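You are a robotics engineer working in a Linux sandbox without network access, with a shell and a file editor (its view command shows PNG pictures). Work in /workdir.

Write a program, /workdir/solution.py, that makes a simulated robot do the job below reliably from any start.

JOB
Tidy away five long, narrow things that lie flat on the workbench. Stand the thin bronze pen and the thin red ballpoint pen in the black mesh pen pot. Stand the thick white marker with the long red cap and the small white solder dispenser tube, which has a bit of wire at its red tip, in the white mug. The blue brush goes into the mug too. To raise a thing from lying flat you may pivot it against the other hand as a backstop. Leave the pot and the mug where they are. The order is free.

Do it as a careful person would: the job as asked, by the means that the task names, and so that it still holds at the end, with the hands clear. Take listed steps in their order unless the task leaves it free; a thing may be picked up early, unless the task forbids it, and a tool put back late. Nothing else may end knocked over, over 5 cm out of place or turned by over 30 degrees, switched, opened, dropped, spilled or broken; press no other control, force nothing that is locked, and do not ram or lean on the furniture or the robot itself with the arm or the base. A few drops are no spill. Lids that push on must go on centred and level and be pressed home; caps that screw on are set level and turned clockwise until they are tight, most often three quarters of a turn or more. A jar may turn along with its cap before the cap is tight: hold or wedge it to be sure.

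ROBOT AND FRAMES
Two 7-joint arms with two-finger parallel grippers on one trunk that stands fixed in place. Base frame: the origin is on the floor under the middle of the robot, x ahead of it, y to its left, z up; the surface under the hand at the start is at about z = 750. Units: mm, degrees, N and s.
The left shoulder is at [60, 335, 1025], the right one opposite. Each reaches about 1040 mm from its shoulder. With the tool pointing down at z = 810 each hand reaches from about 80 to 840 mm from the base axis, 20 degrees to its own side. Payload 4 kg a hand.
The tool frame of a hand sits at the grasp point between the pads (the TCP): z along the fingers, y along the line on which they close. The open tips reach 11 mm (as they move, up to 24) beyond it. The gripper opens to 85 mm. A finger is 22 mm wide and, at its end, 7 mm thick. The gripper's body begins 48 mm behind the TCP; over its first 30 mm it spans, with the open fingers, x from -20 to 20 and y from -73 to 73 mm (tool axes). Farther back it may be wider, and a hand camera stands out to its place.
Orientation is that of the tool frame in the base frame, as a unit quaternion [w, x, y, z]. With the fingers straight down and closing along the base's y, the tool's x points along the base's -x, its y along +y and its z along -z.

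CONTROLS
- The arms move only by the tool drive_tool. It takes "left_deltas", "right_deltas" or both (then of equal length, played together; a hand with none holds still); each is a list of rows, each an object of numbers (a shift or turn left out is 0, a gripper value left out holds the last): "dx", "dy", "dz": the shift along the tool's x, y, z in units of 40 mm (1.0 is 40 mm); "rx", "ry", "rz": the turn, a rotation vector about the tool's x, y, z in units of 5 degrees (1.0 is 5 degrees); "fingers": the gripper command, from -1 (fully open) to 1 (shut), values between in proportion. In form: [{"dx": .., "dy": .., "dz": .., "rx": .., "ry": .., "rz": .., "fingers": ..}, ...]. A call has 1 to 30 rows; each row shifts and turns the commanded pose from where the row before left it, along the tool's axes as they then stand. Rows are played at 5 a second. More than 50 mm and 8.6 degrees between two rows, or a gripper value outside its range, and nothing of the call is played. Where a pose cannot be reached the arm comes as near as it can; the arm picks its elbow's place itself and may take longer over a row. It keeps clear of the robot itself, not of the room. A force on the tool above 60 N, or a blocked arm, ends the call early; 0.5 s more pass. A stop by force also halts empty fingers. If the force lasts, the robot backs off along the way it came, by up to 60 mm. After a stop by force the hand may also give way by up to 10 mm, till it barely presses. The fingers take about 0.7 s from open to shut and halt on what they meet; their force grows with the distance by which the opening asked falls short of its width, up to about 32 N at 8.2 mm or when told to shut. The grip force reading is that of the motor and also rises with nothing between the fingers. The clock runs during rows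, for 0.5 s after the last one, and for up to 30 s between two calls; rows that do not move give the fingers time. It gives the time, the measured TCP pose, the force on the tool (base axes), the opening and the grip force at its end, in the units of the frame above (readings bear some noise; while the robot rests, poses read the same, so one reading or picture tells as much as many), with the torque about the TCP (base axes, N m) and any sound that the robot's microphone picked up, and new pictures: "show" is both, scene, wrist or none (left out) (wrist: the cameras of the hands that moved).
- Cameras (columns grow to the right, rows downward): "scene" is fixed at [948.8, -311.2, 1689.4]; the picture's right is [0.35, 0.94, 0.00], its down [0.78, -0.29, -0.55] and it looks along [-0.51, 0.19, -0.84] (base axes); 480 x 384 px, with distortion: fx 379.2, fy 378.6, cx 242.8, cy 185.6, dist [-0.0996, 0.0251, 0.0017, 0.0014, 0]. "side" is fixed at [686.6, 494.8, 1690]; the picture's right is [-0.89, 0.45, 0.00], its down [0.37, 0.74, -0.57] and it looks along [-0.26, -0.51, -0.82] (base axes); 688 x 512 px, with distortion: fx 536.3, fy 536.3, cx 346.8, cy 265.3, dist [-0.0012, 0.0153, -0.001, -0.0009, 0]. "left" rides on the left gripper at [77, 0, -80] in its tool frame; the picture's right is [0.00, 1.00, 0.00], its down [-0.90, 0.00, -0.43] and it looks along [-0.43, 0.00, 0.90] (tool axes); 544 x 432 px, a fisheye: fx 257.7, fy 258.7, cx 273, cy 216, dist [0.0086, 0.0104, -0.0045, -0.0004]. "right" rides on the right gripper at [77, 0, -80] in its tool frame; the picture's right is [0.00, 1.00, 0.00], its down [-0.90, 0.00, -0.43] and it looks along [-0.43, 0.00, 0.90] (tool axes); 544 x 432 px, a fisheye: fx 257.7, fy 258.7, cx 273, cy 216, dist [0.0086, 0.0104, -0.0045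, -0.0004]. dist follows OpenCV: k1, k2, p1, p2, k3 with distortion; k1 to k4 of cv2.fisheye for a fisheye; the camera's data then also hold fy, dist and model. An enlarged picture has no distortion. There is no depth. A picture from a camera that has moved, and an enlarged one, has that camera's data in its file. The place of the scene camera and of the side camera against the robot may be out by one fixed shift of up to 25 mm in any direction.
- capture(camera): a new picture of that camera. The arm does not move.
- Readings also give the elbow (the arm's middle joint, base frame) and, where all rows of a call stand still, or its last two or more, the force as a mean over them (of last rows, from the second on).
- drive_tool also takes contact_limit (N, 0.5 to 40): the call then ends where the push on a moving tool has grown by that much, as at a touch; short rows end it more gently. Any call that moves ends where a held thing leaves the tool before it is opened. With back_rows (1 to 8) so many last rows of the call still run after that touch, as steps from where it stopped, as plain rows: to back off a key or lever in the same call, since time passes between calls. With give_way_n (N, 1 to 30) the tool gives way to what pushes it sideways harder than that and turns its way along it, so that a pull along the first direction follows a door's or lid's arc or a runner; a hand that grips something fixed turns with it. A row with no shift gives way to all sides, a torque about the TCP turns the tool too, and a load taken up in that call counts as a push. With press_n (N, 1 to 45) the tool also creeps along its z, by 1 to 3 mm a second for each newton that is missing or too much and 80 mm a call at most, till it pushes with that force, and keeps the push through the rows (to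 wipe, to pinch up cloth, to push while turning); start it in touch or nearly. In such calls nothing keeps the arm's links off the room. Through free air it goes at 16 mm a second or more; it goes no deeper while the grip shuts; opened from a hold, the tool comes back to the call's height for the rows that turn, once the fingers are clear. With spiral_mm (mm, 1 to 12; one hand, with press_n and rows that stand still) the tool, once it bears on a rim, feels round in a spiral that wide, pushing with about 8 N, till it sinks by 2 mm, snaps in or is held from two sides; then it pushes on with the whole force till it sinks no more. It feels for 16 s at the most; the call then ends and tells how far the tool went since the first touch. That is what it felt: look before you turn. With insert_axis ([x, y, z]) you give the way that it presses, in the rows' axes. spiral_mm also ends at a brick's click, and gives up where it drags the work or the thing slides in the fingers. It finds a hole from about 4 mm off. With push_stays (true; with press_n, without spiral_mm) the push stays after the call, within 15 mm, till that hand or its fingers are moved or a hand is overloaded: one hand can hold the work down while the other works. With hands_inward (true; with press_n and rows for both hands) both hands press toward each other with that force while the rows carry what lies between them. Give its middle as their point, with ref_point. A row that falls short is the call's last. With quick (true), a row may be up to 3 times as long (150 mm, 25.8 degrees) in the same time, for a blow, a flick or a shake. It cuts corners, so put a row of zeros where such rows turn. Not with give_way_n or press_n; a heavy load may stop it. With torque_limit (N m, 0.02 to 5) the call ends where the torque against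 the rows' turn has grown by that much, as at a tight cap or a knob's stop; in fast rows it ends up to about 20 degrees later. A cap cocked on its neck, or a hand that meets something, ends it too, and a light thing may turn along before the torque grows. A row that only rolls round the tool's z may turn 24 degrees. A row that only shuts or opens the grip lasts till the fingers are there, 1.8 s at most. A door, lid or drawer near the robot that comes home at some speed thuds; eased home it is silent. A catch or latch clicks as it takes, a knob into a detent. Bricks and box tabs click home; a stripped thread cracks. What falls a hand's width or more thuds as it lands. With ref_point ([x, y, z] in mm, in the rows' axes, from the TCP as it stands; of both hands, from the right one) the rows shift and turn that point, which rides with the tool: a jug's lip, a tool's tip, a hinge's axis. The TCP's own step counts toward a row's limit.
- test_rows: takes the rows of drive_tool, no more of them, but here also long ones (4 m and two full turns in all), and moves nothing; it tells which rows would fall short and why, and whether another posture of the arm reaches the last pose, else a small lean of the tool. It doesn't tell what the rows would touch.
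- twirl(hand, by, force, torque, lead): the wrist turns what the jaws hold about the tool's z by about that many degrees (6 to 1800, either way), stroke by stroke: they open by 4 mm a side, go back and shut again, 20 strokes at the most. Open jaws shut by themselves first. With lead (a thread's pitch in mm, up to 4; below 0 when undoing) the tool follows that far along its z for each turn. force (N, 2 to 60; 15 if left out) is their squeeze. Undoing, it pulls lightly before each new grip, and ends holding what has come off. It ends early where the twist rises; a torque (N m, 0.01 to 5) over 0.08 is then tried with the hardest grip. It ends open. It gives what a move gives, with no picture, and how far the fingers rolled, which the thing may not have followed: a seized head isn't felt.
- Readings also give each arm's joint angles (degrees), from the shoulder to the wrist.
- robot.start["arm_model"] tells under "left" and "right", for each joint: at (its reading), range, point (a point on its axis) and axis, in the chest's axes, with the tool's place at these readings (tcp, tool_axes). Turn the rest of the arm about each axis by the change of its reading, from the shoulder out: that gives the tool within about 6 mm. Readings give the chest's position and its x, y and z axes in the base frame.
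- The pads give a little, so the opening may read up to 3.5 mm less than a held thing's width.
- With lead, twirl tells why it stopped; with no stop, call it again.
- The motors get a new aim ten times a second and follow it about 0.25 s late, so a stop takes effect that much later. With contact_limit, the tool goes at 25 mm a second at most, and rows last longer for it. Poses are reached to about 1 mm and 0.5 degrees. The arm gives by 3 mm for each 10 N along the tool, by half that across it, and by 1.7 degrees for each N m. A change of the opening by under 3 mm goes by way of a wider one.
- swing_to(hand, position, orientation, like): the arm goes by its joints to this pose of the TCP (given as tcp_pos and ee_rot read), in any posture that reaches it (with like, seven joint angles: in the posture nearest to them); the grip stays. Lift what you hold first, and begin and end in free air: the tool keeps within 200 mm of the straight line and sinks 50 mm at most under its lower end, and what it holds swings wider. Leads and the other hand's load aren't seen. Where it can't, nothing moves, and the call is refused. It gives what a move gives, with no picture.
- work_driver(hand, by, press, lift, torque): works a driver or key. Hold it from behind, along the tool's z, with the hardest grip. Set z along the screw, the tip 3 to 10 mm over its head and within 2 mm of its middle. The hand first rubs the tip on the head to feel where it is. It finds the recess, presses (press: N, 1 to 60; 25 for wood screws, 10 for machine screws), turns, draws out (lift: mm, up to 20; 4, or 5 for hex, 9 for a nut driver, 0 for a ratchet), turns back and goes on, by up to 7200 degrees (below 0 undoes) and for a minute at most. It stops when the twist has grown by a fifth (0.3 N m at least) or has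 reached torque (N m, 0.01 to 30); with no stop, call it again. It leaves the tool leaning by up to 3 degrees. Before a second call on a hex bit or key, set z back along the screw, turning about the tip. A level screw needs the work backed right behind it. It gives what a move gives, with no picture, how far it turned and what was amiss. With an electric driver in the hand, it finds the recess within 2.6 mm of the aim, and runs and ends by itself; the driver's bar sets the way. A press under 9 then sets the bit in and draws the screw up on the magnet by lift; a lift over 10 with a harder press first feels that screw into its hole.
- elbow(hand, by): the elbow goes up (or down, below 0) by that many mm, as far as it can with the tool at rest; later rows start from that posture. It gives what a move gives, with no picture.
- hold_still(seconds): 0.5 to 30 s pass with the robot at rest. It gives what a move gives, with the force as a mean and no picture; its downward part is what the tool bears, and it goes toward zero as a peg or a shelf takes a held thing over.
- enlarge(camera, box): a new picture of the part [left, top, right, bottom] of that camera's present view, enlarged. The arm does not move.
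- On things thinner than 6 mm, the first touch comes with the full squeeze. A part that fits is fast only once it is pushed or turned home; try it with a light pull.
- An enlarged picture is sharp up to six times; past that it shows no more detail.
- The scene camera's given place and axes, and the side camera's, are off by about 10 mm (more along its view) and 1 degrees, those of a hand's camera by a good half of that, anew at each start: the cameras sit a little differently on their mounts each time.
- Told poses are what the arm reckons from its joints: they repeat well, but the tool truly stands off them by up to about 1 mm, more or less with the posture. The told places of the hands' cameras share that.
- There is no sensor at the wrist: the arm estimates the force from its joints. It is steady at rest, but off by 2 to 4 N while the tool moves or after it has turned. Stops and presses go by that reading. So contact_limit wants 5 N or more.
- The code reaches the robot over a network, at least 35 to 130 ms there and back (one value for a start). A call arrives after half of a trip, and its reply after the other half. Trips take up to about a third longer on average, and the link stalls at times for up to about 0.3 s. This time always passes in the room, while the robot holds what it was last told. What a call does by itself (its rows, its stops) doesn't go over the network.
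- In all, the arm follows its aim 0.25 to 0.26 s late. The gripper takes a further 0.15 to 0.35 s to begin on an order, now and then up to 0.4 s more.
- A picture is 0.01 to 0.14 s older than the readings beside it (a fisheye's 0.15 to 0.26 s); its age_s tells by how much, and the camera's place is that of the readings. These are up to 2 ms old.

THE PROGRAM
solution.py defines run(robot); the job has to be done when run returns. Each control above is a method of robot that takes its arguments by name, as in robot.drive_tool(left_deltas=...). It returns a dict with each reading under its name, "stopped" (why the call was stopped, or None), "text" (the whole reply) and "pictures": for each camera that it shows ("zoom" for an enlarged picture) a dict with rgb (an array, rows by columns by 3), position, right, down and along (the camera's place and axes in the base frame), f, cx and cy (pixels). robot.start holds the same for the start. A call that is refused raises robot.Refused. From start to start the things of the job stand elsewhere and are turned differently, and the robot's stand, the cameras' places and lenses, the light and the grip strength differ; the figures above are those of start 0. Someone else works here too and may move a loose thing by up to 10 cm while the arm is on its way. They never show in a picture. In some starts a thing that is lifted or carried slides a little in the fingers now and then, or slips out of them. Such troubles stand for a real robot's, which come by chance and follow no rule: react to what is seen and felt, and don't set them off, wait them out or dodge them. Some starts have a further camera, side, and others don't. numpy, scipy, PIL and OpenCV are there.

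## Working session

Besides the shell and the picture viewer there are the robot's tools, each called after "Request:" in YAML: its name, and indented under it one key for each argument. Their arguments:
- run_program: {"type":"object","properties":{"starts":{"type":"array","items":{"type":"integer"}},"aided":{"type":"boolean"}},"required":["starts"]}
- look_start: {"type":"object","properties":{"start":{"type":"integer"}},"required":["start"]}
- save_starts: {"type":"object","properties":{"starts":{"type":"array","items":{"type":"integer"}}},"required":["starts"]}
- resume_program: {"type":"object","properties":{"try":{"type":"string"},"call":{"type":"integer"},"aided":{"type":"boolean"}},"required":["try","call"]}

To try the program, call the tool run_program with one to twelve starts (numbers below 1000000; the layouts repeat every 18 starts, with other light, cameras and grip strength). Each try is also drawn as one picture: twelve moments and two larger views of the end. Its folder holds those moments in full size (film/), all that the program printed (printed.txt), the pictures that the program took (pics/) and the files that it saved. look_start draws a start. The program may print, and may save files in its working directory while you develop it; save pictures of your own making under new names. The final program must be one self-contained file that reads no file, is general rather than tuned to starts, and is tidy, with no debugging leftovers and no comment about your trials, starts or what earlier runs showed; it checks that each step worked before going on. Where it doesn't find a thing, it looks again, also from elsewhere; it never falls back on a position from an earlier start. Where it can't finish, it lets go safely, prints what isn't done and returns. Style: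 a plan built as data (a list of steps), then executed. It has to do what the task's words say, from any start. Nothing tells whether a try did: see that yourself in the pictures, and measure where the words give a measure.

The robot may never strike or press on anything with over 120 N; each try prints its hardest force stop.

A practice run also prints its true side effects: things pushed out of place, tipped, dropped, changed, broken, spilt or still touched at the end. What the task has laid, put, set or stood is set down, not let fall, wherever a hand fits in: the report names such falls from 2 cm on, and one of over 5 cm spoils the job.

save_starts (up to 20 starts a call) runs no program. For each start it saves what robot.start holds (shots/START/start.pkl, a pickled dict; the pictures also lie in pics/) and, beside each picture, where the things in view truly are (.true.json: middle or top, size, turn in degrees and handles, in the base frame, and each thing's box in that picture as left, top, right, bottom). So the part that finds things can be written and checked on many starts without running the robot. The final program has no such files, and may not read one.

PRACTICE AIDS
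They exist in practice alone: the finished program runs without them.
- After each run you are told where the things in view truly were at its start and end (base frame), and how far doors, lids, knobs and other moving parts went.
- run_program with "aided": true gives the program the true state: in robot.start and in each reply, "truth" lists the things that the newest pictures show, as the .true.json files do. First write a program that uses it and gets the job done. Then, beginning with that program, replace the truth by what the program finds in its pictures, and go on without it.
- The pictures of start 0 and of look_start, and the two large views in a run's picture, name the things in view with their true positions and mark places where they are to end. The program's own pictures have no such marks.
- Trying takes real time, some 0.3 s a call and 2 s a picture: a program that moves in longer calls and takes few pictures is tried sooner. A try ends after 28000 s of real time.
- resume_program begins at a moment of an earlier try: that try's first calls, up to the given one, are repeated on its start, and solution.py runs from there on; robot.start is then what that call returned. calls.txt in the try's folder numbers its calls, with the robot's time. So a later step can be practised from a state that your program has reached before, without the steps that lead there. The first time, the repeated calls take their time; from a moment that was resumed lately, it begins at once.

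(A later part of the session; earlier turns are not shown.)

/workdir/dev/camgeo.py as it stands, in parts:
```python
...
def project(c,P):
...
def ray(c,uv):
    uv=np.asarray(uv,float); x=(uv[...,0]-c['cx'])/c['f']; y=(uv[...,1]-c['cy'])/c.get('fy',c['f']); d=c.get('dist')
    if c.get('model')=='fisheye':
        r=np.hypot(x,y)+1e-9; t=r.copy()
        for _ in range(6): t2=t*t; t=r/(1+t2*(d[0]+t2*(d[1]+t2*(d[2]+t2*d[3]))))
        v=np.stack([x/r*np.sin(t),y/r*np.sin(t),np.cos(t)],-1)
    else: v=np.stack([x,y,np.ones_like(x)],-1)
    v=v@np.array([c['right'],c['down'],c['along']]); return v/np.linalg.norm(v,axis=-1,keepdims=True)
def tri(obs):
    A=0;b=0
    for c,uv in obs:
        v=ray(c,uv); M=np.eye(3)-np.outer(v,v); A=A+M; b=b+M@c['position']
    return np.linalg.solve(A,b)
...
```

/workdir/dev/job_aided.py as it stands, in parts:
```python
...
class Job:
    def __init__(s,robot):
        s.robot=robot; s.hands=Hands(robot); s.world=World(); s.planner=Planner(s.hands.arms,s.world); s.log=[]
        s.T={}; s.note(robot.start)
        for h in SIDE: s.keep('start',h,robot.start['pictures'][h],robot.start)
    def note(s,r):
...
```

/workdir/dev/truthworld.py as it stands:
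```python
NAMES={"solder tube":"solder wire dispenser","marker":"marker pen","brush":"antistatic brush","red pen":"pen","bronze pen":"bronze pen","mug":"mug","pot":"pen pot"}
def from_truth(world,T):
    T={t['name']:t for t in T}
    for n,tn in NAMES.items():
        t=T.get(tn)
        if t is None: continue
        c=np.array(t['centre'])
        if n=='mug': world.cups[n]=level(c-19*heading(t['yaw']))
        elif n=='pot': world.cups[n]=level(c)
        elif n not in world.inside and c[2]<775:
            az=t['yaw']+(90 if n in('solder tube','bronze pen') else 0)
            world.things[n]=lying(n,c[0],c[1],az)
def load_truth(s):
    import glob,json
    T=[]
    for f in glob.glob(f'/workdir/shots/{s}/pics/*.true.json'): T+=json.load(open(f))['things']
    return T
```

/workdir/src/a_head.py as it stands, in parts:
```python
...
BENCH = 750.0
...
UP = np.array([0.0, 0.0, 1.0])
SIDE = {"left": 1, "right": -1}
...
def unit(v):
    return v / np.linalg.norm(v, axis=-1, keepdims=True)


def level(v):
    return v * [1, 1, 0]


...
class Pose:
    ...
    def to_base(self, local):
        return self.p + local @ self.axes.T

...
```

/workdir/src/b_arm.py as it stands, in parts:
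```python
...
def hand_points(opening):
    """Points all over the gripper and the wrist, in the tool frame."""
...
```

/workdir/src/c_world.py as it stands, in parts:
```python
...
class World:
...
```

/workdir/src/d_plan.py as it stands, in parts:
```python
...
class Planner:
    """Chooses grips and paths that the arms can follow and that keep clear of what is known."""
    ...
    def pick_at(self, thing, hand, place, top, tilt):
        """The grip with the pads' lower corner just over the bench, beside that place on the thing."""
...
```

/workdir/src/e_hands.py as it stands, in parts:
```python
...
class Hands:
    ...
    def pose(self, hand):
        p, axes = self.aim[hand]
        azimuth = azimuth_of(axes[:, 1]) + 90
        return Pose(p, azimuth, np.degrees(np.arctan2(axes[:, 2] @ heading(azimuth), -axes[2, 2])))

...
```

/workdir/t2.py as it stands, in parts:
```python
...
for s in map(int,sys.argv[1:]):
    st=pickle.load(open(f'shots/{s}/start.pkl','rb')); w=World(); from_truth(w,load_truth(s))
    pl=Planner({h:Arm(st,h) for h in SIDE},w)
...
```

```bash
cd /workdir; for s in 1 2 3 5 7 9; do echo "=== $s"; grep -E "TROUBLE|MOVED|touch|relay [lr]|^[a-z].* (left|right) |end Pose|over|down" runs/008_start$s/printed.txt | sed -E 's/Pose\(p=array\(//g; s/np.float64//g; s/(\.[0-9])[0-9]+/\1/g; s/ +/ /g' | grep -vE "^ (over|down) [0-9.]+ \[ ?-?[0-2]\. ?-?[0-2]\. ?-?[0-2]\.\]|hover" | cut -c1-170; done
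```

```text
=== 1
solder tube relay left 4 [530. , 105. , 775.2]), azimuth=90.0, tilt=0)
solder tube left 7 52 -90
 end [ 514.8, -135.4, 843.5]), azimuth=59.9, tilt=(-24.0)) foot [ 3. 5. 760.] lean 14 lane 16.3 hand 4.8
TROUBLE solder tube the left hand did not get there: the arm fell short 114.8 [[ 462.3, -223.4, 988.2]), azimuth=60.1, tilt=(-0.2)), [ 280. , -599.7, 1099.9]), azimuth=30
marker left 38 44 123
 end [ 539.1, -136.7, 874.5]), azimuth=60.0, tilt=(-45.9)) foot [ 17. -14. 760.] lean 0 lane 4.0 hand 2.8
TROUBLE marker the left hand did not get there: the arm fell short 157.4 [[ 461.9, -222.6, 987.6]), azimuth=59.8, tilt=(-0.2)), [ 280. , -599.7, 1099.9]), azimuth=30.0, t
brush left 44 44 69
 end [ 505.3, -108.4, 884. ]), azimuth=60.0, tilt=(-46.0)) foot [-17. 14. 760.] lean 0 lane 6.5 hand 11.0
 down 12.4 [-2. -0. 3.] (97, [759.0, 902.0])
TROUBLE brush the left hand did not get there: the arm fell short 201.9 [[ 462.4, -222.2, 988.2]), azimuth=60.0, tilt=(-0.0)), [ 280. , -599.7, 1099.9]), azimuth=30.0, ti
red pen right -36 52 89
 end [449.2, -1.2, 874.5]), azimuth=135.0, tilt=(-37.9)) foot [ 0. 0. 755.] lean 0 lane 32.5 hand 13.6
bronze pen right -32 52 47
 end [473. , -7.1, 864.5]), azimuth=-45.0, tilt=(-38.0)) foot [ -4. 22. 755.] lean 0 lane 7.0 hand 2.1
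=== 2
solder tube relay left -24 [410. , 25. , 775.2]), azimuth=-90.0, tilt=0)
solder tube left 7 52 -90
 end [518.4, -68.2, 843.5]), azimuth=59.9, tilt=(-24.0)) foot [ 3. 5. 760.] lean 14 lane 16.3 hand 4.8
 touch stopped in row 22 (l [-0.4 -0.8 0.5]
marker left 38 44 -55
MOVED marker [429. 255. 759.] [396. 191. 759.] 125.0 127.0
TROUBLE marker moved 131.3 [[402. , 293.5, 804. ]), azimuth=-55.0, tilt=(44.0)), [ 280., -600., 1100.]), azimuth=30.0, tilt=(0.0))]
marker left -38 44 127
TROUBLE marker no clear way for the left hand 135.5 [[ 402. , 293.5, 1010. ]), azimuth=-55.0, tilt=(44.0)), [ 280., -600., 1100.]), azimuth=30.0, tilt=(0.0))]
marker left -38 44 127
TROUBLE marker no clear way for the left hand 138.6 [[ 402. , 293.5, 1010. ]), azimuth=-55.0, tilt=(44.0)), [ 280., -600., 1100.]), azimuth=30.0, tilt=(0.0))]
marker left -38 44 127
TROUBLE marker no clear way for the left hand 141.7 [[ 402. , 293.5, 1010. ]), azimuth=-55.0, tilt=(44.0)), [ 280., -600., 1100.]), azimuth=30.0, tilt=(0.0))]
brush left -42 52 -46
 end [541.9, -70.8, 885.5]), azimuth=60.0, tilt=(-38.0)) foot [ 17. -14. 760.] lean 0 lane 7.0 hand 12.5
red pen right 36 44 102
 end [581.4, 18.7, 871. ]), azimuth=-74.9, tilt=(-46.0)) foot [ 0. 0. 755.] lean 0 lane 32.5 hand 12.8
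TROUBLE red pen the right hand did not get there: the arm fell short 244.2 [[ 280., 600., 1100.]), azimuth=-30.0, tilt=(1.9e-06)), [579.3, 115.5, 987.6]), azimuth=-75.0, 
bronze pen right -32 52 47
 end [578.5, 39. , 864.5]), azimuth=180.0, tilt=(-38.0)) foot [ 22. -0. 755.] lean 0 lane 10.5 hand 3.5
TROUBLE bronze pen the right hand did not get there: the arm fell short 294.0 [[ 280., 600., 1100.]), azimuth=-30.0, tilt=(1.9e-06)), [652.2, 11.4, 988.2]), azimuth=180.0
=== 3
solder tube left 2 44 -180
TROUBLE solder tube no clear way for the left hand 36.5 [[ 560., 90., 1030.]), azimuth=-5.5e-06, tilt=(14.9)), [ 280., -600., 1100.]), azimuth=30.0, tilt=(0.0))]
solder tube left 2 44 -180
TROUBLE solder tube no clear way for the left hand 40.7 [[ 560., 90., 1030.]), azimuth=-5.5e-06, tilt=(14.9)), [ 280., -600., 1100.]), azimuth=30.0, tilt=(0.0))]
solder tube left 2 44 -180
TROUBLE solder tube no clear way for the left hand 44.5 [[ 560., 90., 1030.]), azimuth=-5.5e-06, tilt=(14.9)), [ 280., -600., 1100.]), azimuth=30.0, tilt=(0.0))]
solder tube left 2 44 -180
TROUBLE solder tube no clear way for the left hand 48.1 [[ 560., 90., 1030.]), azimuth=-5.5e-06, tilt=(14.9)), [ 280., -600., 1100.]), azimuth=30.0, tilt=(0.0))]
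marker left 38 52 133
 end [ 396.5, -146.5, 878. ]), azimuth=45.0, tilt=(-37.9)) foot [ 0. 0. 760.] lean 0 lane 26.0 hand 13.9
brush left 44 52 -108
 over 12.4 [ 1. -0. 5.] (97, [904.0, 1047.0])
 end [ 349.4, -150. , 887.5]), azimuth=-180.0, tilt=(-38.0)) foot [-21. 8. 760.] lean 0 lane 6.3 hand 12.8
 touch stopped in row 22 (l [-0.9 -0.2 5.1]
 down 12.4 [1. 0. 7.] (97, [759.0, 902.0])
red pen left -36 52 -90
 end [381.2, 15.2, 874.5]), azimuth=-135.0, tilt=(-38.0)) foot [ 0. 0. 755.] lean 0 lane 32.5 hand 13.6
bronze pen right -32 52 47
 end [398.8, 31.2, 864.5]), azimuth=150.0, tilt=(-38.0)) foot [ 21. -8. 755.] lean 0 lane 10.5 hand 5.7
=== 5
solder tube relay left -38 [620. , 11. , 775.2]), azimuth=-90.0, tilt=0)
solder tube left 7 52 -90
 end [ 469.3, -116.2, 843.5]), azimuth=44.9, tilt=(-24.0)) foot [ 3. 5. 760.] lean 14 lane 16.0 hand 4.8
 touch stopped in row 22 (l [-0.7 -1.4 0.4]
marker left 38 52 101
 end [ 476. , -121.8, 878. ]), azimuth=105.0, tilt=(-38.0)) foot [ 11. -19. 760.] lean 0 lane 4.0 hand 8.2
TROUBLE marker the left hand did not get there: the arm fell short 159.7 [[ 468.5, -218.4, 988.4]), azimuth=104.9, tilt=(-0.1)), [ 280., -600., 1100.]), azimuth=30.0, til
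brush relay left -20 [530. , 239. , 775.2]), azimuth=270.0, tilt=0)
brush left 44 52 -90
 end [ 438.7, -111.3, 887.5]), azimuth=-150.0, tilt=(-38.0)) foot [-17. 14. 760.] lean 0 lane 6.5 hand 10.3
red pen relay left 0 [380. , 49. , 775.2]), azimuth=270.0, tilt=0)
red pen left 36 52 -92
 end [498.2, 31.2, 874.5]), azimuth=-135.0, tilt=(-38.0)) foot [ 0. 0. 755.] lean 0 lane 32.5 hand 13.6
bronze pen right -32 52 47
 end [515.1, 44.6, 864.5]), azimuth=135.0, tilt=(-38.0)) foot [ 17. -14. 755.] lean 0 lane 10.5 hand 7.1
=== 7
solder tube left 7 44 -180
TROUBLE solder tube no clear way for the left hand 35.4 [[ 560., 90., 1030.]), azimuth=-5.6e-06, tilt=(14.9)), [ 280., -600., 1100.]), azimuth=30.0, tilt=(0.0))]
solder tube left 7 44 -180
TROUBLE solder tube no clear way for the left hand 39.6 [[ 560., 90., 1030.]), azimuth=-5.6e-06, tilt=(14.9)), [ 280., -600., 1100.]), azimuth=30.0, tilt=(0.0))]
solder tube left 7 44 -180
TROUBLE solder tube no clear way for the left hand 43.2 [[ 560., 90., 1030.]), azimuth=-5.6e-06, tilt=(14.9)), [ 280., -600., 1100.]), azimuth=30.0, tilt=(0.0))]
solder tube left 7 44 -180
TROUBLE solder tube no clear way for the left hand 47.0 [[ 560., 90., 1030.]), azimuth=-5.6e-06, tilt=(14.9)), [ 280., -600., 1100.]), azimuth=30.0, tilt=(0.0))]
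marker left -38 52 -136
 end [476.6, -63.6, 878. ]), azimuth=60.0, tilt=(-38.0)) foot [ 0. 0. 760.] lean 0 lane 26.0 hand 13.9
brush left 44 52 -103
TROUBLE brush no clear way for the left hand 103.7 [[ 452.9, -182.7, 989. ]), azimuth=59.9, tilt=(0.0)), [ 280., -600., 1100.]), azimuth=30.0, tilt=(0.0))]
brush left 44 52 -103
TROUBLE brush no clear way for the left hand 107.6 [[ 452.9, -182.7, 1010. ]), azimuth=59.9, tilt=(0.0)), [ 280., -600., 1100.]), azimuth=30.0, tilt=(0.0))]
brush left 44 52 -103
TROUBLE brush no clear way for the left hand 110.8 [[ 452.9, -182.7, 1010. ]), azimuth=59.9, tilt=(0.0)), [ 280., -600., 1100.]), azimuth=30.0, tilt=(0.0))]
brush left 44 52 -103
TROUBLE brush no clear way for the left hand 114.0 [[ 452.9, -182.7, 1010. ]), azimuth=59.9, tilt=(0.0)), [ 280., -600., 1100.]), azimuth=30.0, tilt=(0.0))]
red pen left -36 52 -98
 end [399.7, 75.9, 874.5]), azimuth=60.0, tilt=(-38.0)) foot [ 0. 0. 755.] lean 0 lane 32.5 hand 13.6
bronze pen right -32 52 47
 end [390. , 54.6, 864.5]), azimuth=150.0, tilt=(-38.0)) foot [ 17. -14. 755.] lean 0 lane 10.5 hand 6.3
=== 9
solder tube relay left -24 [500. , 55. , 775.2]), azimuth=-90.0, tilt=0)
solder tube left 7 52 -90
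 end [ 512.2, -174.2, 843.5]), azimuth=44.9, tilt=(-24.0)) foot [ 3. 5. 760.] lean 14 lane 16.0 hand 4.8
 touch stopped in row 22 (l [-0.6 -0.9 1. ]
TROUBLE solder tube the left hand did not get there: the arm fell short 119.2 [[ 435.4, -240.1, 988.6]), azimuth=45.0, tilt=(-0.0)), [ 280., -600., 1100.]), azimuth=30.0,
marker left 38 52 -107
 end [ 532.8, -175.8, 878. ]), azimuth=74.9, tilt=(-37.9)) foot [ 17. -14. 760.] lean 0 lane 4.0 hand 5.0
TROUBLE marker the left hand did not get there: the arm fell short 169.4 [[ 506.9, -200.8, 991.3]), azimuth=75.1, tilt=(-3.7)), [ 280., -600., 1100.]), azimuth=30.0, tilt
brush left -42 44 37
 end [ 503.6, -147.8, 882. ]), azimuth=60.0, tilt=(-46.0)) foot [-17. 14. 760.] lean 0 lane 6.6 hand 10.2
 down 13.6 [-2. 1. 3.] (83, [759.0, 902.0])
TROUBLE brush the left hand did not get there: the arm fell short 214.9 [[ 438. , -245.2, 989.8]), azimuth=60.1, tilt=(-1.8)), [ 280., -600., 1100.]), azimuth=30.0, tilt=
red pen relay right 0 [380. , 71. , 775.2]), azimuth=90.0, tilt=0)
red pen left 36 52 -91
 end [ 693.2, -123. , 874.5]), azimuth=-165.0, tilt=(-37.9)) foot [ 0. 0. 755.] lean 0 lane 32.5 hand 13.6
TROUBLE red pen the left hand did not get there: the arm fell short 300.8 [[ 687.8, -123.8, 1009. ]), azimuth=194.7, tilt=(-28.7)), [ 280., -600., 1100.]), azimuth=30.0, 
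bronze pen right -32 52 47
 end [ 714.5, -118. , 864.5]), azimuth=180.0, tilt=(-38.0)) foot [ 22. -0. 755.] lean 0 lane 10.5 hand 3.5
TROUBLE bronze pen the right hand did not get there: the arm fell short 343.8 [[ 280., 600., 1100.]), azimuth=-30.0, tilt=(0.0)), [ 735.3, -118. , 990.4]), azimuth=179.8,
```

```bash
cd /workdir && ls runs/008_start3/film runs/008_start9/film | head -50; tail -c 1500 runs/008_start3/printed.txt | tr -s ' ' | tail -5
```

```text
runs/008_start3/film:
00_0s.png
01_21s.png
02_37s.png
03_48s.png
04_65s.png
05_87s.png
06_114s.png
07_135s.png
08_160s.png
09_190s.png
10_226s.png
11_261s.png

runs/008_start9/film:
00_0s.png
01_21s.png
02_48s.png
03_68s.png
04_86s.png
05_111s.png
06_133s.png
07_169s.png
08_205s.png
09_247s.png
10_310s.png
11_349s.png
 
```

View /workdir/runs/008_start3/film.png

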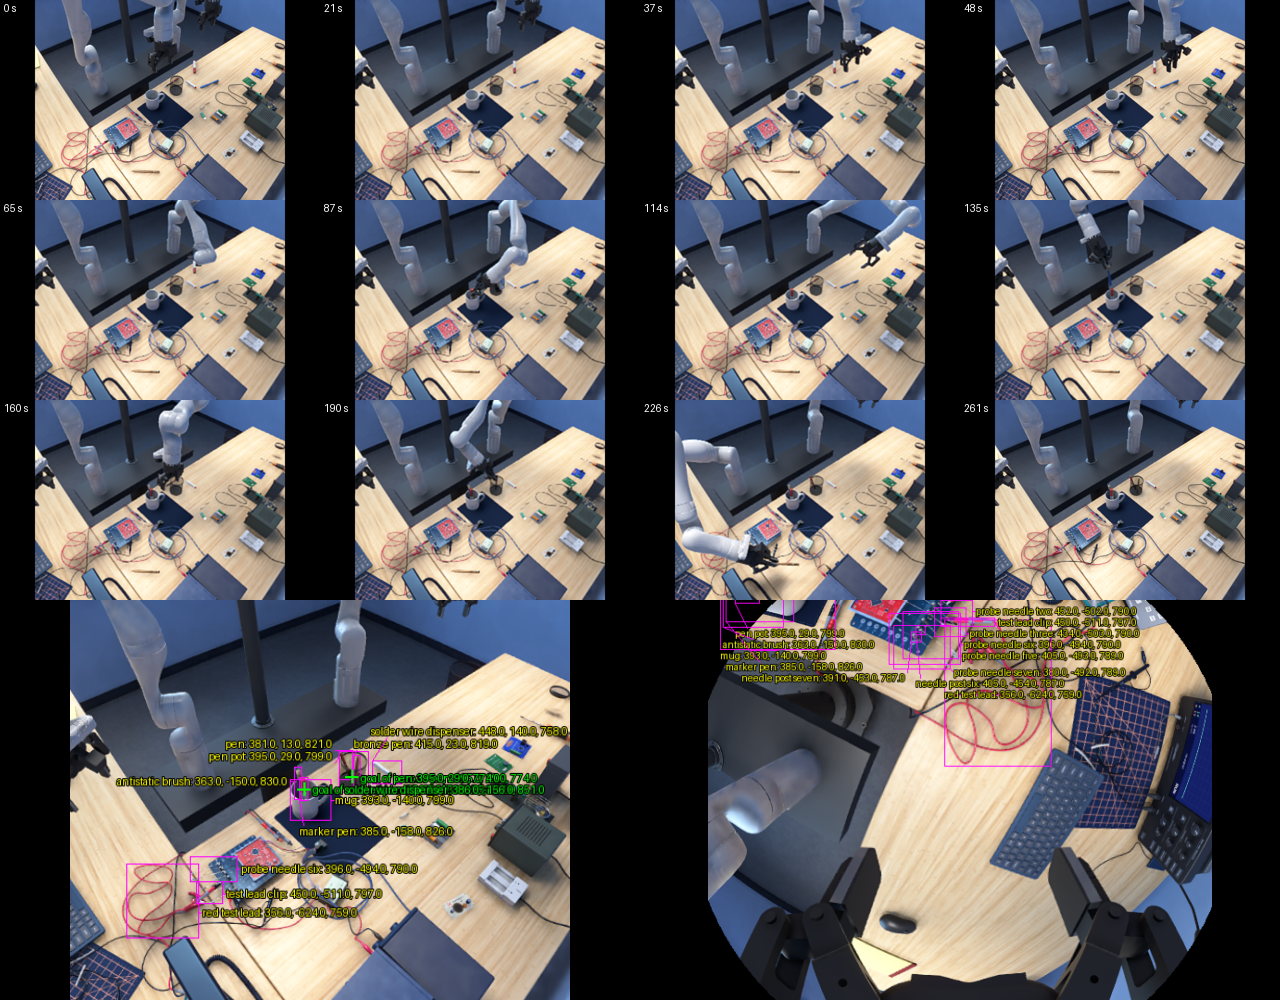

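```bash
cd /workdir && python - <<'E'
import cv2,numpy as np,glob
def crop(f,b,k=3):
    im=cv2.imread(f); return cv2.resize(im[b[1]:b[3],b[0]:b[2]],None,fx=k,fy=k,interpolation=cv2.INTER_CUBIC)
F='runs/008_start3/film/'
print(cv2.imread(F+'00_0s.png').shape)
a=np.hstack([crop(F+f,(60,210,240,360)) for f in('09_190s.png','10_226s.png','11_261s.png')])
P=sorted(glob.glob('runs/008_start3/pics/*right.png')); print([p[-13:] for p in P])
b=np.hstack([cv2.imread(p) for p in P[1:4]])[:,:1620]
cv2.imwrite('v/a.png',np.vstack([a,b]))
E
```

```text
(400, 640, 3)
['000_right.png', '004_right.png', '007_right.png', '011_right.png', '181_right.png', '184_right.png', '190_right.png', '193_right.png', '198_right.png', '202_right.png']
```

View /workdir/v/a.png

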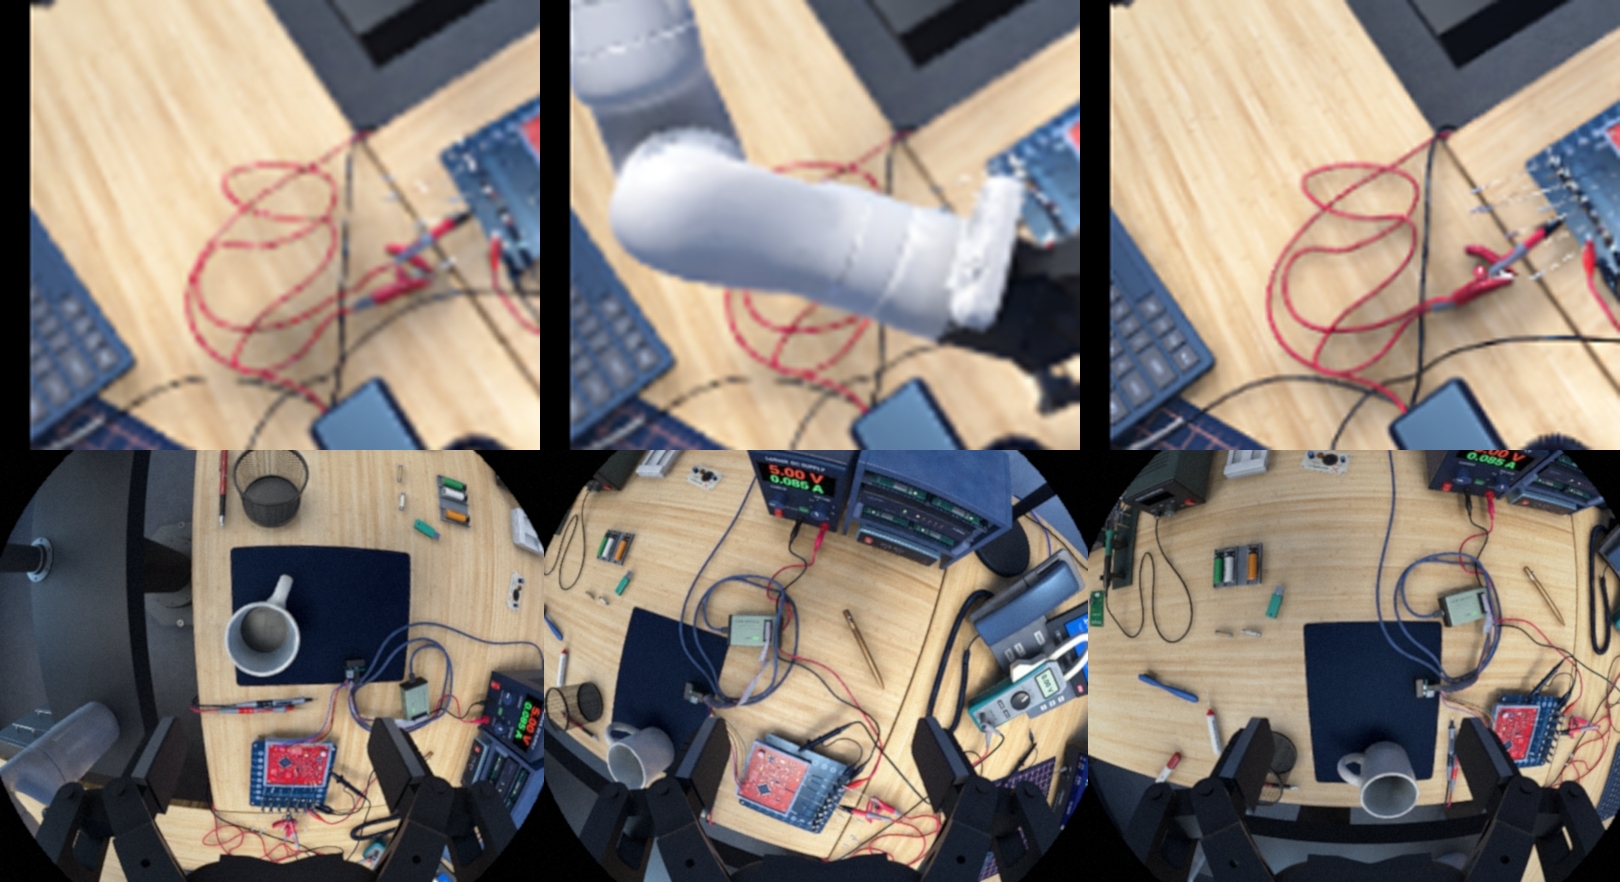

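```bash
cd /workdir && python - <<'E'
import cv2,numpy as np,glob
def crop(f,b,k=3):
    im=cv2.imread(f); return cv2.resize(im[b[1]:b[3],b[0]:b[2]],None,fx=k,fy=k,interpolation=cv2.INTER_CUBIC)
F='runs/008_start3/film/'
a=np.hstack([crop(F+f,(180,220,360,370)) for f in('09_190s.png','10_226s.png','11_261s.png')])
P=sorted(glob.glob('runs/008_start3/pics/*right.png'))
b=np.hstack([crop(P[1],(240,260,420,410)),crop(P[2],(220,230,400,380)),crop(P[3],(364,170,544,320))])
cv2.imwrite('v/a.png',np.vstack([a,b]))
E
grep -A12 "^bronze" runs/008_start3/printed.txt | cut -c1-150; sed -n '160,172p' runs/008_start3/calls.txt | tr '\n' ';'
```

```text
bronze pen right -32 52 47
   grip 10.4 23.9 [0.7, 0.4, 0.7]
   lifted 10.4 [-0.  1. -1.] (90, [855.0, 865.0])
   over 10.4 [1. 0. 0.] (1, [904.0, 1035.0])
   end Pose(p=array([398.8,  31.2, 864.5]), azimuth=150.0, tilt=np.float64(-38.0)) foot [ 21.  -8. 755.] lean 0 lane 10.5 hand 5.7
   down 10.4 [ 1.  1. -1.] (1, [755.0, 885.0])
   after t=246.6 ([415.0, 23.0, 819.0], 59.0, 0, [754.0, 884.0])
   top red pen t=256.6 ([381.0, 13.0, 821.0], 49.0, 104, [752.0, 891.0])
   top bronze pen t=256.6 ([415.0, 23.0, 819.0], 59.0, 0, [754.0, 884.0])
                                                                                                                                                      
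160 224.4 s drive_tool;161 225.7 s drive_tool;162 226.9 s hold_still;163 227.0 s capture;164 232.3 s drive_tool;165 233.5 s hold_still;166 233.6 s capture;167 234.8 s drive_tool;168 239.9 s drive_tool;169 241.0 s hold_still;170 241.1 s capture;171 242.8 s drive_tool;172 245.5 s drive_tool;
```

View /workdir/v/a.png

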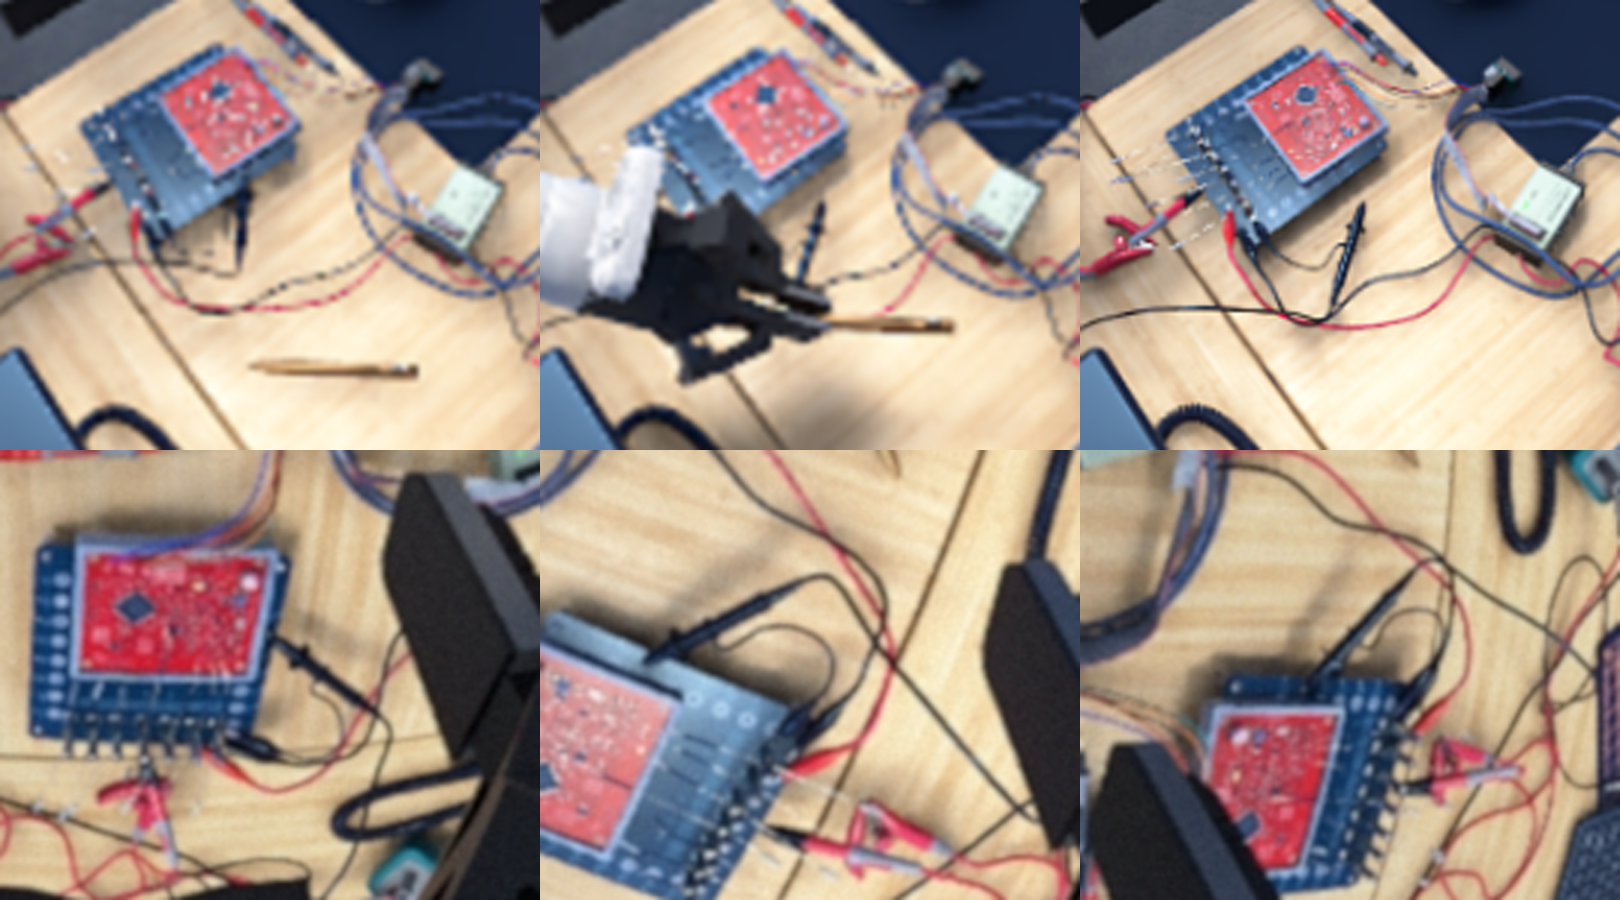

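```bash
cd /workdir && export OMP_NUM_THREADS=1 && cat > t4.py <<'E'
import pickle,sys
for f in ('src/a_head.py','src/b_arm.py','src/c_world.py','src/d_plan.py','dev/truthworld.py','dev/camgeo.py'): exec(open(f).read())
np.set_printoptions(suppress=True,precision=0,linewidth=150)
L=pickle.load(open('runs/008_start3/log.pkl','rb')); V=[e['pic'] for e in L if e['tag']=='survey'][:3]
f=[lambda u,v:(240+u/3,260+(v-450)/3),lambda u,v:(220+(u-540)/3,230+(v-450)/3),lambda u,v:(364+(u-1080)/3,170+(v-450)/3)]
print('tail',tri([(V[0],f[0](375,710)),(V[1],f[1](790,585)),(V[2],f[2](1415,570))]))
print('tip',tri([(V[0],f[0](272,637)),(V[1],f[1](645,660)),(V[2],f[2](1310,690))]))
c1=np.array([f[0](*p) for p in [(375,710),(385,725),(387,760),(380,800),(365,850),(355,880)]]); c1=np.vstack([np.linspace(a,b,20) for a,b in zip(c1,c1[1:])])
C=[]
for p in [(790,585),(820,577),(860,615),(900,672),(960,740),(1030,815)]:
    r=ray(V[1],f[1](*p)); P=V[1]['position']+r*((np.arange(745,900)-V[1]['position'][2])/r[2])[:,None]
    d=np.linalg.norm(project(V[0],P)[:,None]-c1,axis=2).min(1); print(P[d.argmin()],d.min().round(1)); C.append(P[d.argmin()])
C=np.vstack([np.linspace(a,b,10) for a,b in zip(C,C[1:])])
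w=World(); from_truth(w,load_truth(3)); pl=Planner({},w); th=w.things['bronze pen']
for place in (-32,-24,24,32):
  for tilt in (52,44,36,25,0):
    pk=pl.pick_at(th,'right',place,np.sign(place),tilt); pts=pk.pose.to_base(hand_points(28))
    pts=np.vstack([pts+z*UP for z in range(0,60,5)])
    print(place,tilt,np.linalg.norm(pts[:,None]-C,axis=2).min().round())
E
timeout 100 python t4.py
```

```text
tail [ 562. -438.  803.]
tip [ 496. -389.  783.]
[ 562. -436.  808.] 0.0
[ 569. -448.  803.] 0.2
[ 564. -464.  829.] 0.3
[ 553. -481.  854.] 0.4
[ 540. -507.  877.] 2.4
[ 525. -539.  897.] 24.4
-32 52 1.0
-32 44 1.0
-32 36 1.0
-32 25 13.0
-32 0 41.0
-24 52 1.0
-24 44 1.0
-24 36 5.0
-24 25 19.0
-24 0 49.0
24 52 95.0
24 44 93.0
24 36 91.0
24 25 89.0
24 0 41.0
32 52 102.0
32 44 100.0
32 36 98.0
32 25 96.0
32 0 45.0
```

```bash
cd /workdir && export OMP_NUM_THREADS=1 && cat > dev/cal0.py <<'E'
import pickle,sys,glob,time
for f in ('src/a_head.py','dev/truthworld.py'): exec(open(f).read())
np.set_printoptions(suppress=True,precision=2,linewidth=150)
class View:
    def __init__(self, picture, mount=np.zeros(6)):
        self.picture=picture; self.rgb=picture["rgb"]
        axes = np.array([picture[key] for key in ("right", "down", "along")])
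        self.position = picture["position"] + mount[:3] @ axes
        self.axes = Rotation.from_rotvec(mount[3:6], degrees=True).as_matrix() @ axes
        self.focal = np.array([picture["f"], picture.get("fy", picture["f"])])*(1+(mount[6]/100 if len(mount)>6 else 0))
        self.middle = np.array([picture["cx"], picture["cy"]])
        self.lens = np.r_[picture["dist"][::-1], 1] if "dist" in picture else None
    def project(self, points):
        local = (points - self.position) @ self.axes.T
        if self.lens is None: return self.middle + self.focal * local[..., :2] / local[..., 2:]
        off = np.hypot(local[..., :1], local[..., 1:2]) + 1e-9
        angle = np.arctan2(off, local[..., 2:])
        return self.middle + self.focal * local[..., :2] * (angle * np.polyval(self.lens, angle ** 2) / off)
    def on_plane(self,pixels,z=750):
        xy=(pixels-self.middle)/self.focal; r=np.linalg.norm(xy,axis=-1,keepdims=True); a=r
        for _ in range(4): a=r/np.polyval(self.lens,a*a)
        ray=np.concatenate([xy/r*np.sin(a),np.cos(a)],-1)@self.axes
        return self.position+ray*(z-self.position[2])/ray[...,2:]
def feats(v,step=1.4):
    c=v.position; g=np.arange(-380,380,step); G=np.stack([*np.meshgrid(c[0]+g,c[1]+g),np.full((len(g),)*2,750.)],-1)
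    uv=v.project(G).astype(np.float32); gray=cv2.cvtColor(cv2.remap(v.rgb,uv,None,cv2.INTER_CUBIC),cv2.COLOR_RGB2GRAY)
    ok=(uv[...,1]>6)&(uv[...,1]<255)&(np.linalg.norm(uv-v.middle,axis=-1)<255)
    k,d=cv2.SIFT_create(contrastThreshold=0.012).detectAndCompute(gray,ok.astype(np.uint8))
    p=np.array([x.pt for x in k]); P=np.c_[c[:2]-380+p*step,np.full(len(p),750.)]
    return P,v.project(P),d
def calibrate(pics,nf=6):
    V=[View(p) for p in pics]; F=[feats(v) for v in V]; M=[]
    for i in range(len(V)):
        for j in range(i):
            near=(np.linalg.norm(F[i][0][:,None]-F[j][0],axis=2)<28).astype(np.uint8)
            m=[a[0] for a in cv2.BFMatcher().knnMatch(F[i][2],F[j][2],2,near) if a and a[0].distance<230 and (len(a)<2 or a[0].distance<0.75*a[1].distance)]
            M.append((i,j,F[i][1][[a.queryIdx for a in m]],F[j][1][[a.trainIdx for a in m]]))
    def res(x):
        V=[View(p,x) for p in pics]
        return np.concatenate([(V[i].on_plane(a)-V[j].on_plane(b))[:,:2].ravel() for i,j,a,b in M]+[x/np.array([5,5,5,.6,.6,.6,1])[:nf]])
    x=np.zeros(nf)
    for sc in (4,1.5,0.7): r=least_squares(res,x,loss='cauchy',f_scale=sc); x=r.x
    e=np.linalg.norm(r.fun[:-nf].reshape(-1,2),axis=1)
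    return x,len(e),(e<1.5).sum()
if __name__=='__main__':
  for f in sorted(glob.glob('runs/00[78]*/log.pkl')):
    L=pickle.load(open(f,'rb'))
    for h in SIDE:
        pics=[e['pic'] for e in L if e['cam']==h and e['tag'] in('start','survey')]
        t=time.time(); print(f[5:16],h,*calibrate(pics),'|',*calibrate(pics[1:]),'|',calibrate(pics,7)[0][[2,6]],round(time.time()-t,1))
E
timeout 500 python dev/cal0.py
```

```text
007_start0/ left [ 3.38 -1.9  -5.28  0.37  0.2   0.06] 977 376 | [ 3.04 -0.78 -5.02  0.15  0.21  0.05] 485 217 | [-4.79 -0.1 ] 15.5
007_start0/ right [-1.18 -0.82  5.54 -0.84 -0.13  0.77] 385 105 | [-1.25 -1.21  5.37 -0.75 -0.13  0.77] 242 75 | [1.47 0.73] 7.2
008_start1/ left [-0.72 -4.19  3.03  0.46 -0.11 -0.61] 1140 581 | [-0.71 -3.6   3.48  0.37 -0.08 -0.59] 510 270 | [2.98 0.01] 13.5
008_start1/ right [ 3.52  1.8   8.69 -0.97 -0.21  0.07] 547 227 | [ 3.28  2.18  8.97 -0.95 -0.21  0.07] 382 178 | [7.75 0.19] 8.3
008_start2/ left [ 0.25  4.17  8.99 -0.37  0.04  0.08] 627 189 | [ 0.7   4.43  9.24 -0.42  0.11  0.1 ] 291 84 | [ 9.42 -0.09] 12.2
008_start2/ right [ 2.36  6.77 12.29  0.16 -0.23  0.17] 223 81 | [ 2.52  7.13 12.86  0.2  -0.2   0.23] 125 48 | [12.25  0.01] 4.2
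008_start3/ left [-3.92  2.74  4.71 -0.36 -0.04  0.59] 714 211 | [-4.04  2.89  4.57 -0.4  -0.05  0.58] 358 129 | [4.2  0.11] 18.4
008_start3/ right [-2.04 -0.57  6.76  0.16 -0.22  0.37] 472 132 | [-2.51  0.49  8.12  0.09 -0.3   0.41] 226 71 | [6.07 0.15] 6.2
008_start5/ left [-8.12 -1.65  0.41  0.31  0.66 -0.24] 760 342 | [-7.99 -1.46  0.52  0.27  0.69 -0.23] 406 203 | [ 1.7  -0.27] 10.0
008_start5/ right [ 3.18  3.99  1.28 -0.27  0.21 -0.15] 195 59 | [ 3.36  4.93  2.41 -0.36  0.19 -0.1 ] 122 49 | [ 3.37 -0.38] 3.3
008_start7/ left [ -0.48   4.37 -10.22  -0.38   0.07   0.37] 623 144 | [ -0.42   3.96 -10.13  -0.32   0.09   0.38] 349 105 | [-9.19 -0.21] 13.8
008_start7/ right [-7.22 -4.71  7.    0.15 -1.08  0.02] 564 146 | [-6.68 -3.24  8.84 -0.01 -1.07  0.13] 274 71 | [ 7.18 -0.04] 25.3
008_start9/ left [ 1.32  7.8   4.16  0.3   0.53 -0.53] 506 225 | [ 1.28  8.19  4.71  0.23  0.55 -0.51] 217 94 | [3.77 0.08] 4.3
008_start9/ right [ 2.66  0.15 -3.37 -0.8   0.25  0.22] 516 230 | [ 2.75  0.24 -3.28 -0.82  0.26  0.23] 502 230 | [-1.75 -0.3 ] 40.0
```

```bash
cd /workdir && export OMP_NUM_THREADS=1 && cat > dev/cal1.py <<'E'
exec(open('dev/cal0.py').read().split("def feats")[0])
from itertools import combinations
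def texture(view, grid):
    pixels = view.project(grid).astype(np.float32)
    grey = np.log(cv2.remap(view.rgb, pixels, None, cv2.INTER_CUBIC).mean(axis=2) + 10)
    detail = cv2.GaussianBlur(grey, None, 1) - cv2.GaussianBlur(grey, None, 6)
    detail /= np.sqrt(cv2.GaussianBlur(detail ** 2, None, 8)) + 0.01
    ok=(pixels[...,1]>10)&(pixels[...,1]<245)&(np.linalg.norm(pixels-view.middle,axis=-1)<240)&(np.linalg.norm(level(grid-view.position),axis=-1)<420)
    return np.clip(128 + 50 * detail, 0, 255).astype(np.uint8), ok
def calibrate(pics,dbg=False):
    corner=np.mean([p['position'][:2] for p in pics],0)-450; step=1.5
    g=np.arange(0,900,step); grid=np.stack([*np.meshgrid(corner[0]+g,corner[1]+g),np.full((len(g),)*2,BENCH)],-1)
    x=np.zeros(6)
    for levels,scale in ((3,2),(1,0.5)):
        V=[View(p,x) for p in pics]; T=[texture(v,grid) for v in V]; M=[]
        for i,j in combinations(range(len(V)),2):
            a=cv2.goodFeaturesToTrack(T[i][0],300,0.02,12,mask=(T[i][1]&T[j][1]).astype(np.uint8),blockSize=9)
            if a is None: continue
            b,ok,err=cv2.calcOpticalFlowPyrLK(T[i][0],T[j][0],a,None,winSize=(21,21),maxLevel=levels)
            keep=(ok[:,0]>0)&(err[:,0]<22)
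            P=[np.c_[corner+step*p[keep,0],np.full(keep.sum(),BENCH)] for p in (a,b)]
            d=unit(level(V[i].position-V[j].position))
            M.append((i,j,V[i].project(P[0]),V[j].project(P[1]),np.array([d,np.cross(UP,d)]).T))
        def res(x):
            V=[View(p,x) for p in pics]
            return np.concatenate([((V[i].on_plane(a)-V[j].on_plane(b))@B).ravel() for i,j,a,b,B in M]+[x/np.array([15,15,15,2,2,2])])
        for sc in (2*scale,scale*.7): r=least_squares(res,x,loss='cauchy',f_scale=sc,x_scale=[5,5,5,.6,.6,.6],max_nfev=25,ftol=1e-5); x=r.x
    e=np.linalg.norm(r.fun[:-6].reshape(-1,2),axis=1)
    if dbg: cv2.imwrite('v/a.png',np.hstack([t[0]*t[1] for t in T[1:]]))
    return x,len(e),(e<1).sum()
if __name__=='__main__':
  for f in sorted(glob.glob('runs/00[78]*/log.pkl')):
    L=pickle.load(open(f,'rb'))
    for h in SIDE:
        pics=[e['pic'] for e in L if e['cam']==h and e['tag'] in('start','survey')]
        t=time.time(); print(f[5:16],h,*calibrate(pics,1),'|',*calibrate(pics[1:]),round(time.time()-t,1))
E
timeout 500 python dev/cal1.py
```

```text
007_start0/ left [ 3.19 -3.04 -5.64  0.51  0.16  0.04] 770 352 | [ 3.18 -0.9  -4.86  0.17  0.23  0.06] 354 217 4.0
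007_start0/ right [-1.34 -1.02  5.7  -0.8  -0.13  0.73] 653 228 | [-1.63 -1.07  5.54 -0.79 -0.14  0.74] 435 183 3.1
008_start1/ left [-0.57 -4.53  2.91  0.52 -0.09 -0.59] 724 466 | [-0.37 -3.61  3.34  0.37 -0.04 -0.57] 374 237 4.1
008_start1/ right [ 2.93  2.68  9.27 -1.1  -0.26  0.03] 449 194 | [ 3.02  1.94  8.96 -0.93 -0.24  0.03] 319 177 3.9
008_start2/ left [ 0.35  3.43  8.79 -0.26  0.03  0.08] 834 369 | [ 0.43  4.05  9.16 -0.36  0.08  0.1 ] 389 197 3.0
008_start2/ right [ 2.07  6.73 12.19  0.22 -0.25  0.13] 552 174 | [ 1.66  6.62 12.1   0.23 -0.28  0.11] 343 145 2.9
008_start3/ left [-3.97  2.68  4.46 -0.35 -0.04  0.55] 901 464 | [-4.02  3.05  4.69 -0.43 -0.03  0.55] 423 235 3.7
008_start3/ right [-2.3   0.64  7.09  0.   -0.22  0.32] 712 272 | [-2.11  0.45  7.43  0.08 -0.2   0.36] 440 185 3.3
008_start5/ left [-8.28 -2.01  0.37  0.36  0.66 -0.24] 739 449 | [-8.21 -1.76  0.36  0.3   0.67 -0.24] 340 198 3.6
008_start5/ right [ 1.96  3.95  0.8  -0.25  0.1  -0.23] 436 153 | [ 2.11  4.27  1.27 -0.27  0.11 -0.21] 318 133 2.7
008_start7/ left [  0.1    3.96 -10.82  -0.33   0.1    0.37] 860 398 | [  0.23   3.85 -10.61  -0.31   0.14   0.39] 412 231 3.6
008_start7/ right [-7.71 -4.16  7.21  0.09 -1.14  0.04] 462 190 | [-7.93 -4.16  7.21  0.09 -1.15  0.04] 290 136 3.9
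008_start9/ left [ 1.77  7.91  4.49  0.27  0.58 -0.52] 823 478 | [ 1.48  8.    4.76  0.25  0.57 -0.5 ] 367 227 3.7
008_start9/ right [ 3.12 -0.09 -3.2  -0.76  0.31  0.28] 295 135 | [ 2.93 -0.43 -3.46 -0.71  0.29  0.26] 263 132 3.1
```

```bash
cd /workdir && export OMP_NUM_THREADS=1 && cat > dev/col0.py <<'E'
exec(open('dev/cal1.py').read().split("if __name__")[0])
import json,os
def wood(rgb):
    c=np.log(rgb[::3,::3].reshape(-1,3)+4.); a=c[:,0]-c[:,1]; b=c[:,1]-c[:,2]
    m=(a>0.02)&(a<0.35)&(b>0.08)&(b<0.6)&(c[:,1]>np.log(90))
    return np.median(c[m],0),m.mean()
D=[]
for f in sorted(glob.glob('runs/00[78]*/log.pkl')):
    L=pickle.load(open(f,'rb')); M={h:calibrate([e['pic'] for e in L if e['cam']==h and e['tag']=='survey'])[0] for h in SIDE}
    pickle.dump(M,open(f.replace('log','mount'),'wb'))
    for h in SIDE:
        W=np.array([wood(e['pic']['rgb'])[0] for e in L if e['cam']==h and e['tag']!='start']); W=np.c_[W[:,0]-W[:,1],W[:,1]-W[:,2],np.exp(W[:,1])]
        print(f[5:16],h,W[:3].mean(0),W.min(0),W.max(0))
for s in range(18):
    st=pickle.load(open(f'shots/{s}/start.pkl','rb'))
    print(s,*[(lambda w:np.array([w[0]-w[1],w[1]-w[2],np.exp(w[1])]))(wood(st['pictures'][h]['rgb'])[0]) for h in SIDE])
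E
timeout 500 python dev/col0.py
```

```text
007_start0/ left [  0.1    0.19 201.  ] [  0.09   0.15 167.  ] [  0.11   0.19 212.  ]
007_start0/ right [  0.14   0.19 177.33] [  0.11   0.16 160.  ] [  0.15   0.21 194.  ]
008_start1/ left [  0.08   0.17 205.  ] [  0.06   0.15 176.  ] [  0.1    0.19 220.  ]
008_start1/ right [  0.12   0.2  182.5 ] [  0.09   0.16 176.  ] [  0.14   0.24 202.  ]
008_start2/ left [  0.13   0.19 201.  ] [  0.11   0.17 170.  ] [  0.14   0.21 207.  ]
008_start2/ right [  0.17   0.21 172.33] [  0.15   0.17 157.  ] [  0.2    0.25 185.  ]
008_start3/ left [  0.11   0.13 222.67] [  0.08   0.11 188.  ] [  0.12   0.14 237.  ]
008_start3/ right [  0.11   0.18 175.33] [  0.08   0.14 163.  ] [  0.13   0.21 198.  ]
008_start5/ left [  0.14   0.18 208.33] [  0.12   0.17 185.  ] [  0.16   0.21 228.  ]
008_start5/ right [  0.14   0.19 189.  ] [  0.12   0.14 167.  ] [  0.16   0.22 216.  ]
008_start7/ left [  0.09   0.16 213.  ] [  0.08   0.13 176.  ] [  0.11   0.17 219.  ]
008_start7/ right [  0.1    0.16 229.67] [  0.07   0.14 195.  ] [  0.14   0.19 239.  ]
008_start9/ left [  0.12   0.17 192.  ] [  0.11   0.16 177.  ] [  0.14   0.21 229.  ]
008_start9/ right [  0.19   0.21 192.67] [  0.17   0.17 165.  ] [  0.22   0.25 204.  ]
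0 [  0.11   0.2  208.  ] [  0.13   0.19 181.  ]
1 [  0.08   0.17 205.  ] [  0.12   0.2  190.  ]
2 [  0.12   0.19 188.  ] [  0.17   0.2  156.  ]
3 [  0.11   0.13 217.  ] [  0.11   0.18 176.  ]
4 [  0.09   0.13 222.  ] [  0.13   0.16 187.  ]
5 [  0.13   0.18 187.  ] [  0.14   0.18 197.  ]
6 [  0.12   0.18 211.  ] [  0.13   0.17 208.  ]
7 [  0.09   0.16 184.  ] [  0.1    0.16 232.  ]
8 [  0.12   0.19 200.  ] [  0.1    0.15 200.  ]
9 [  0.12   0.17 181.  ] [  0.21   0.22 192.  ]
10 [  0.14   0.19 204.  ] [  0.14   0.19 174.  ]
11 [  0.12   0.18 215.  ] [  0.11   0.16 172.  ]
12 [  0.11   0.19 177.  ] [  0.14   0.22 199.  ]
13 [  0.08   0.17 229.  ] [  0.1    0.16 211.  ]
14 [  0.11   0.2  201.  ] [  0.09   0.17 194.  ]
15 [  0.13   0.14 208.  ] [  0.15   0.21 213.  ]
16 [  0.12   0.24 229.  ] [  0.16   0.24 212.  ]
17 [  0.11   0.15 186.  ] [  0.12   0.15 206.  ]
```

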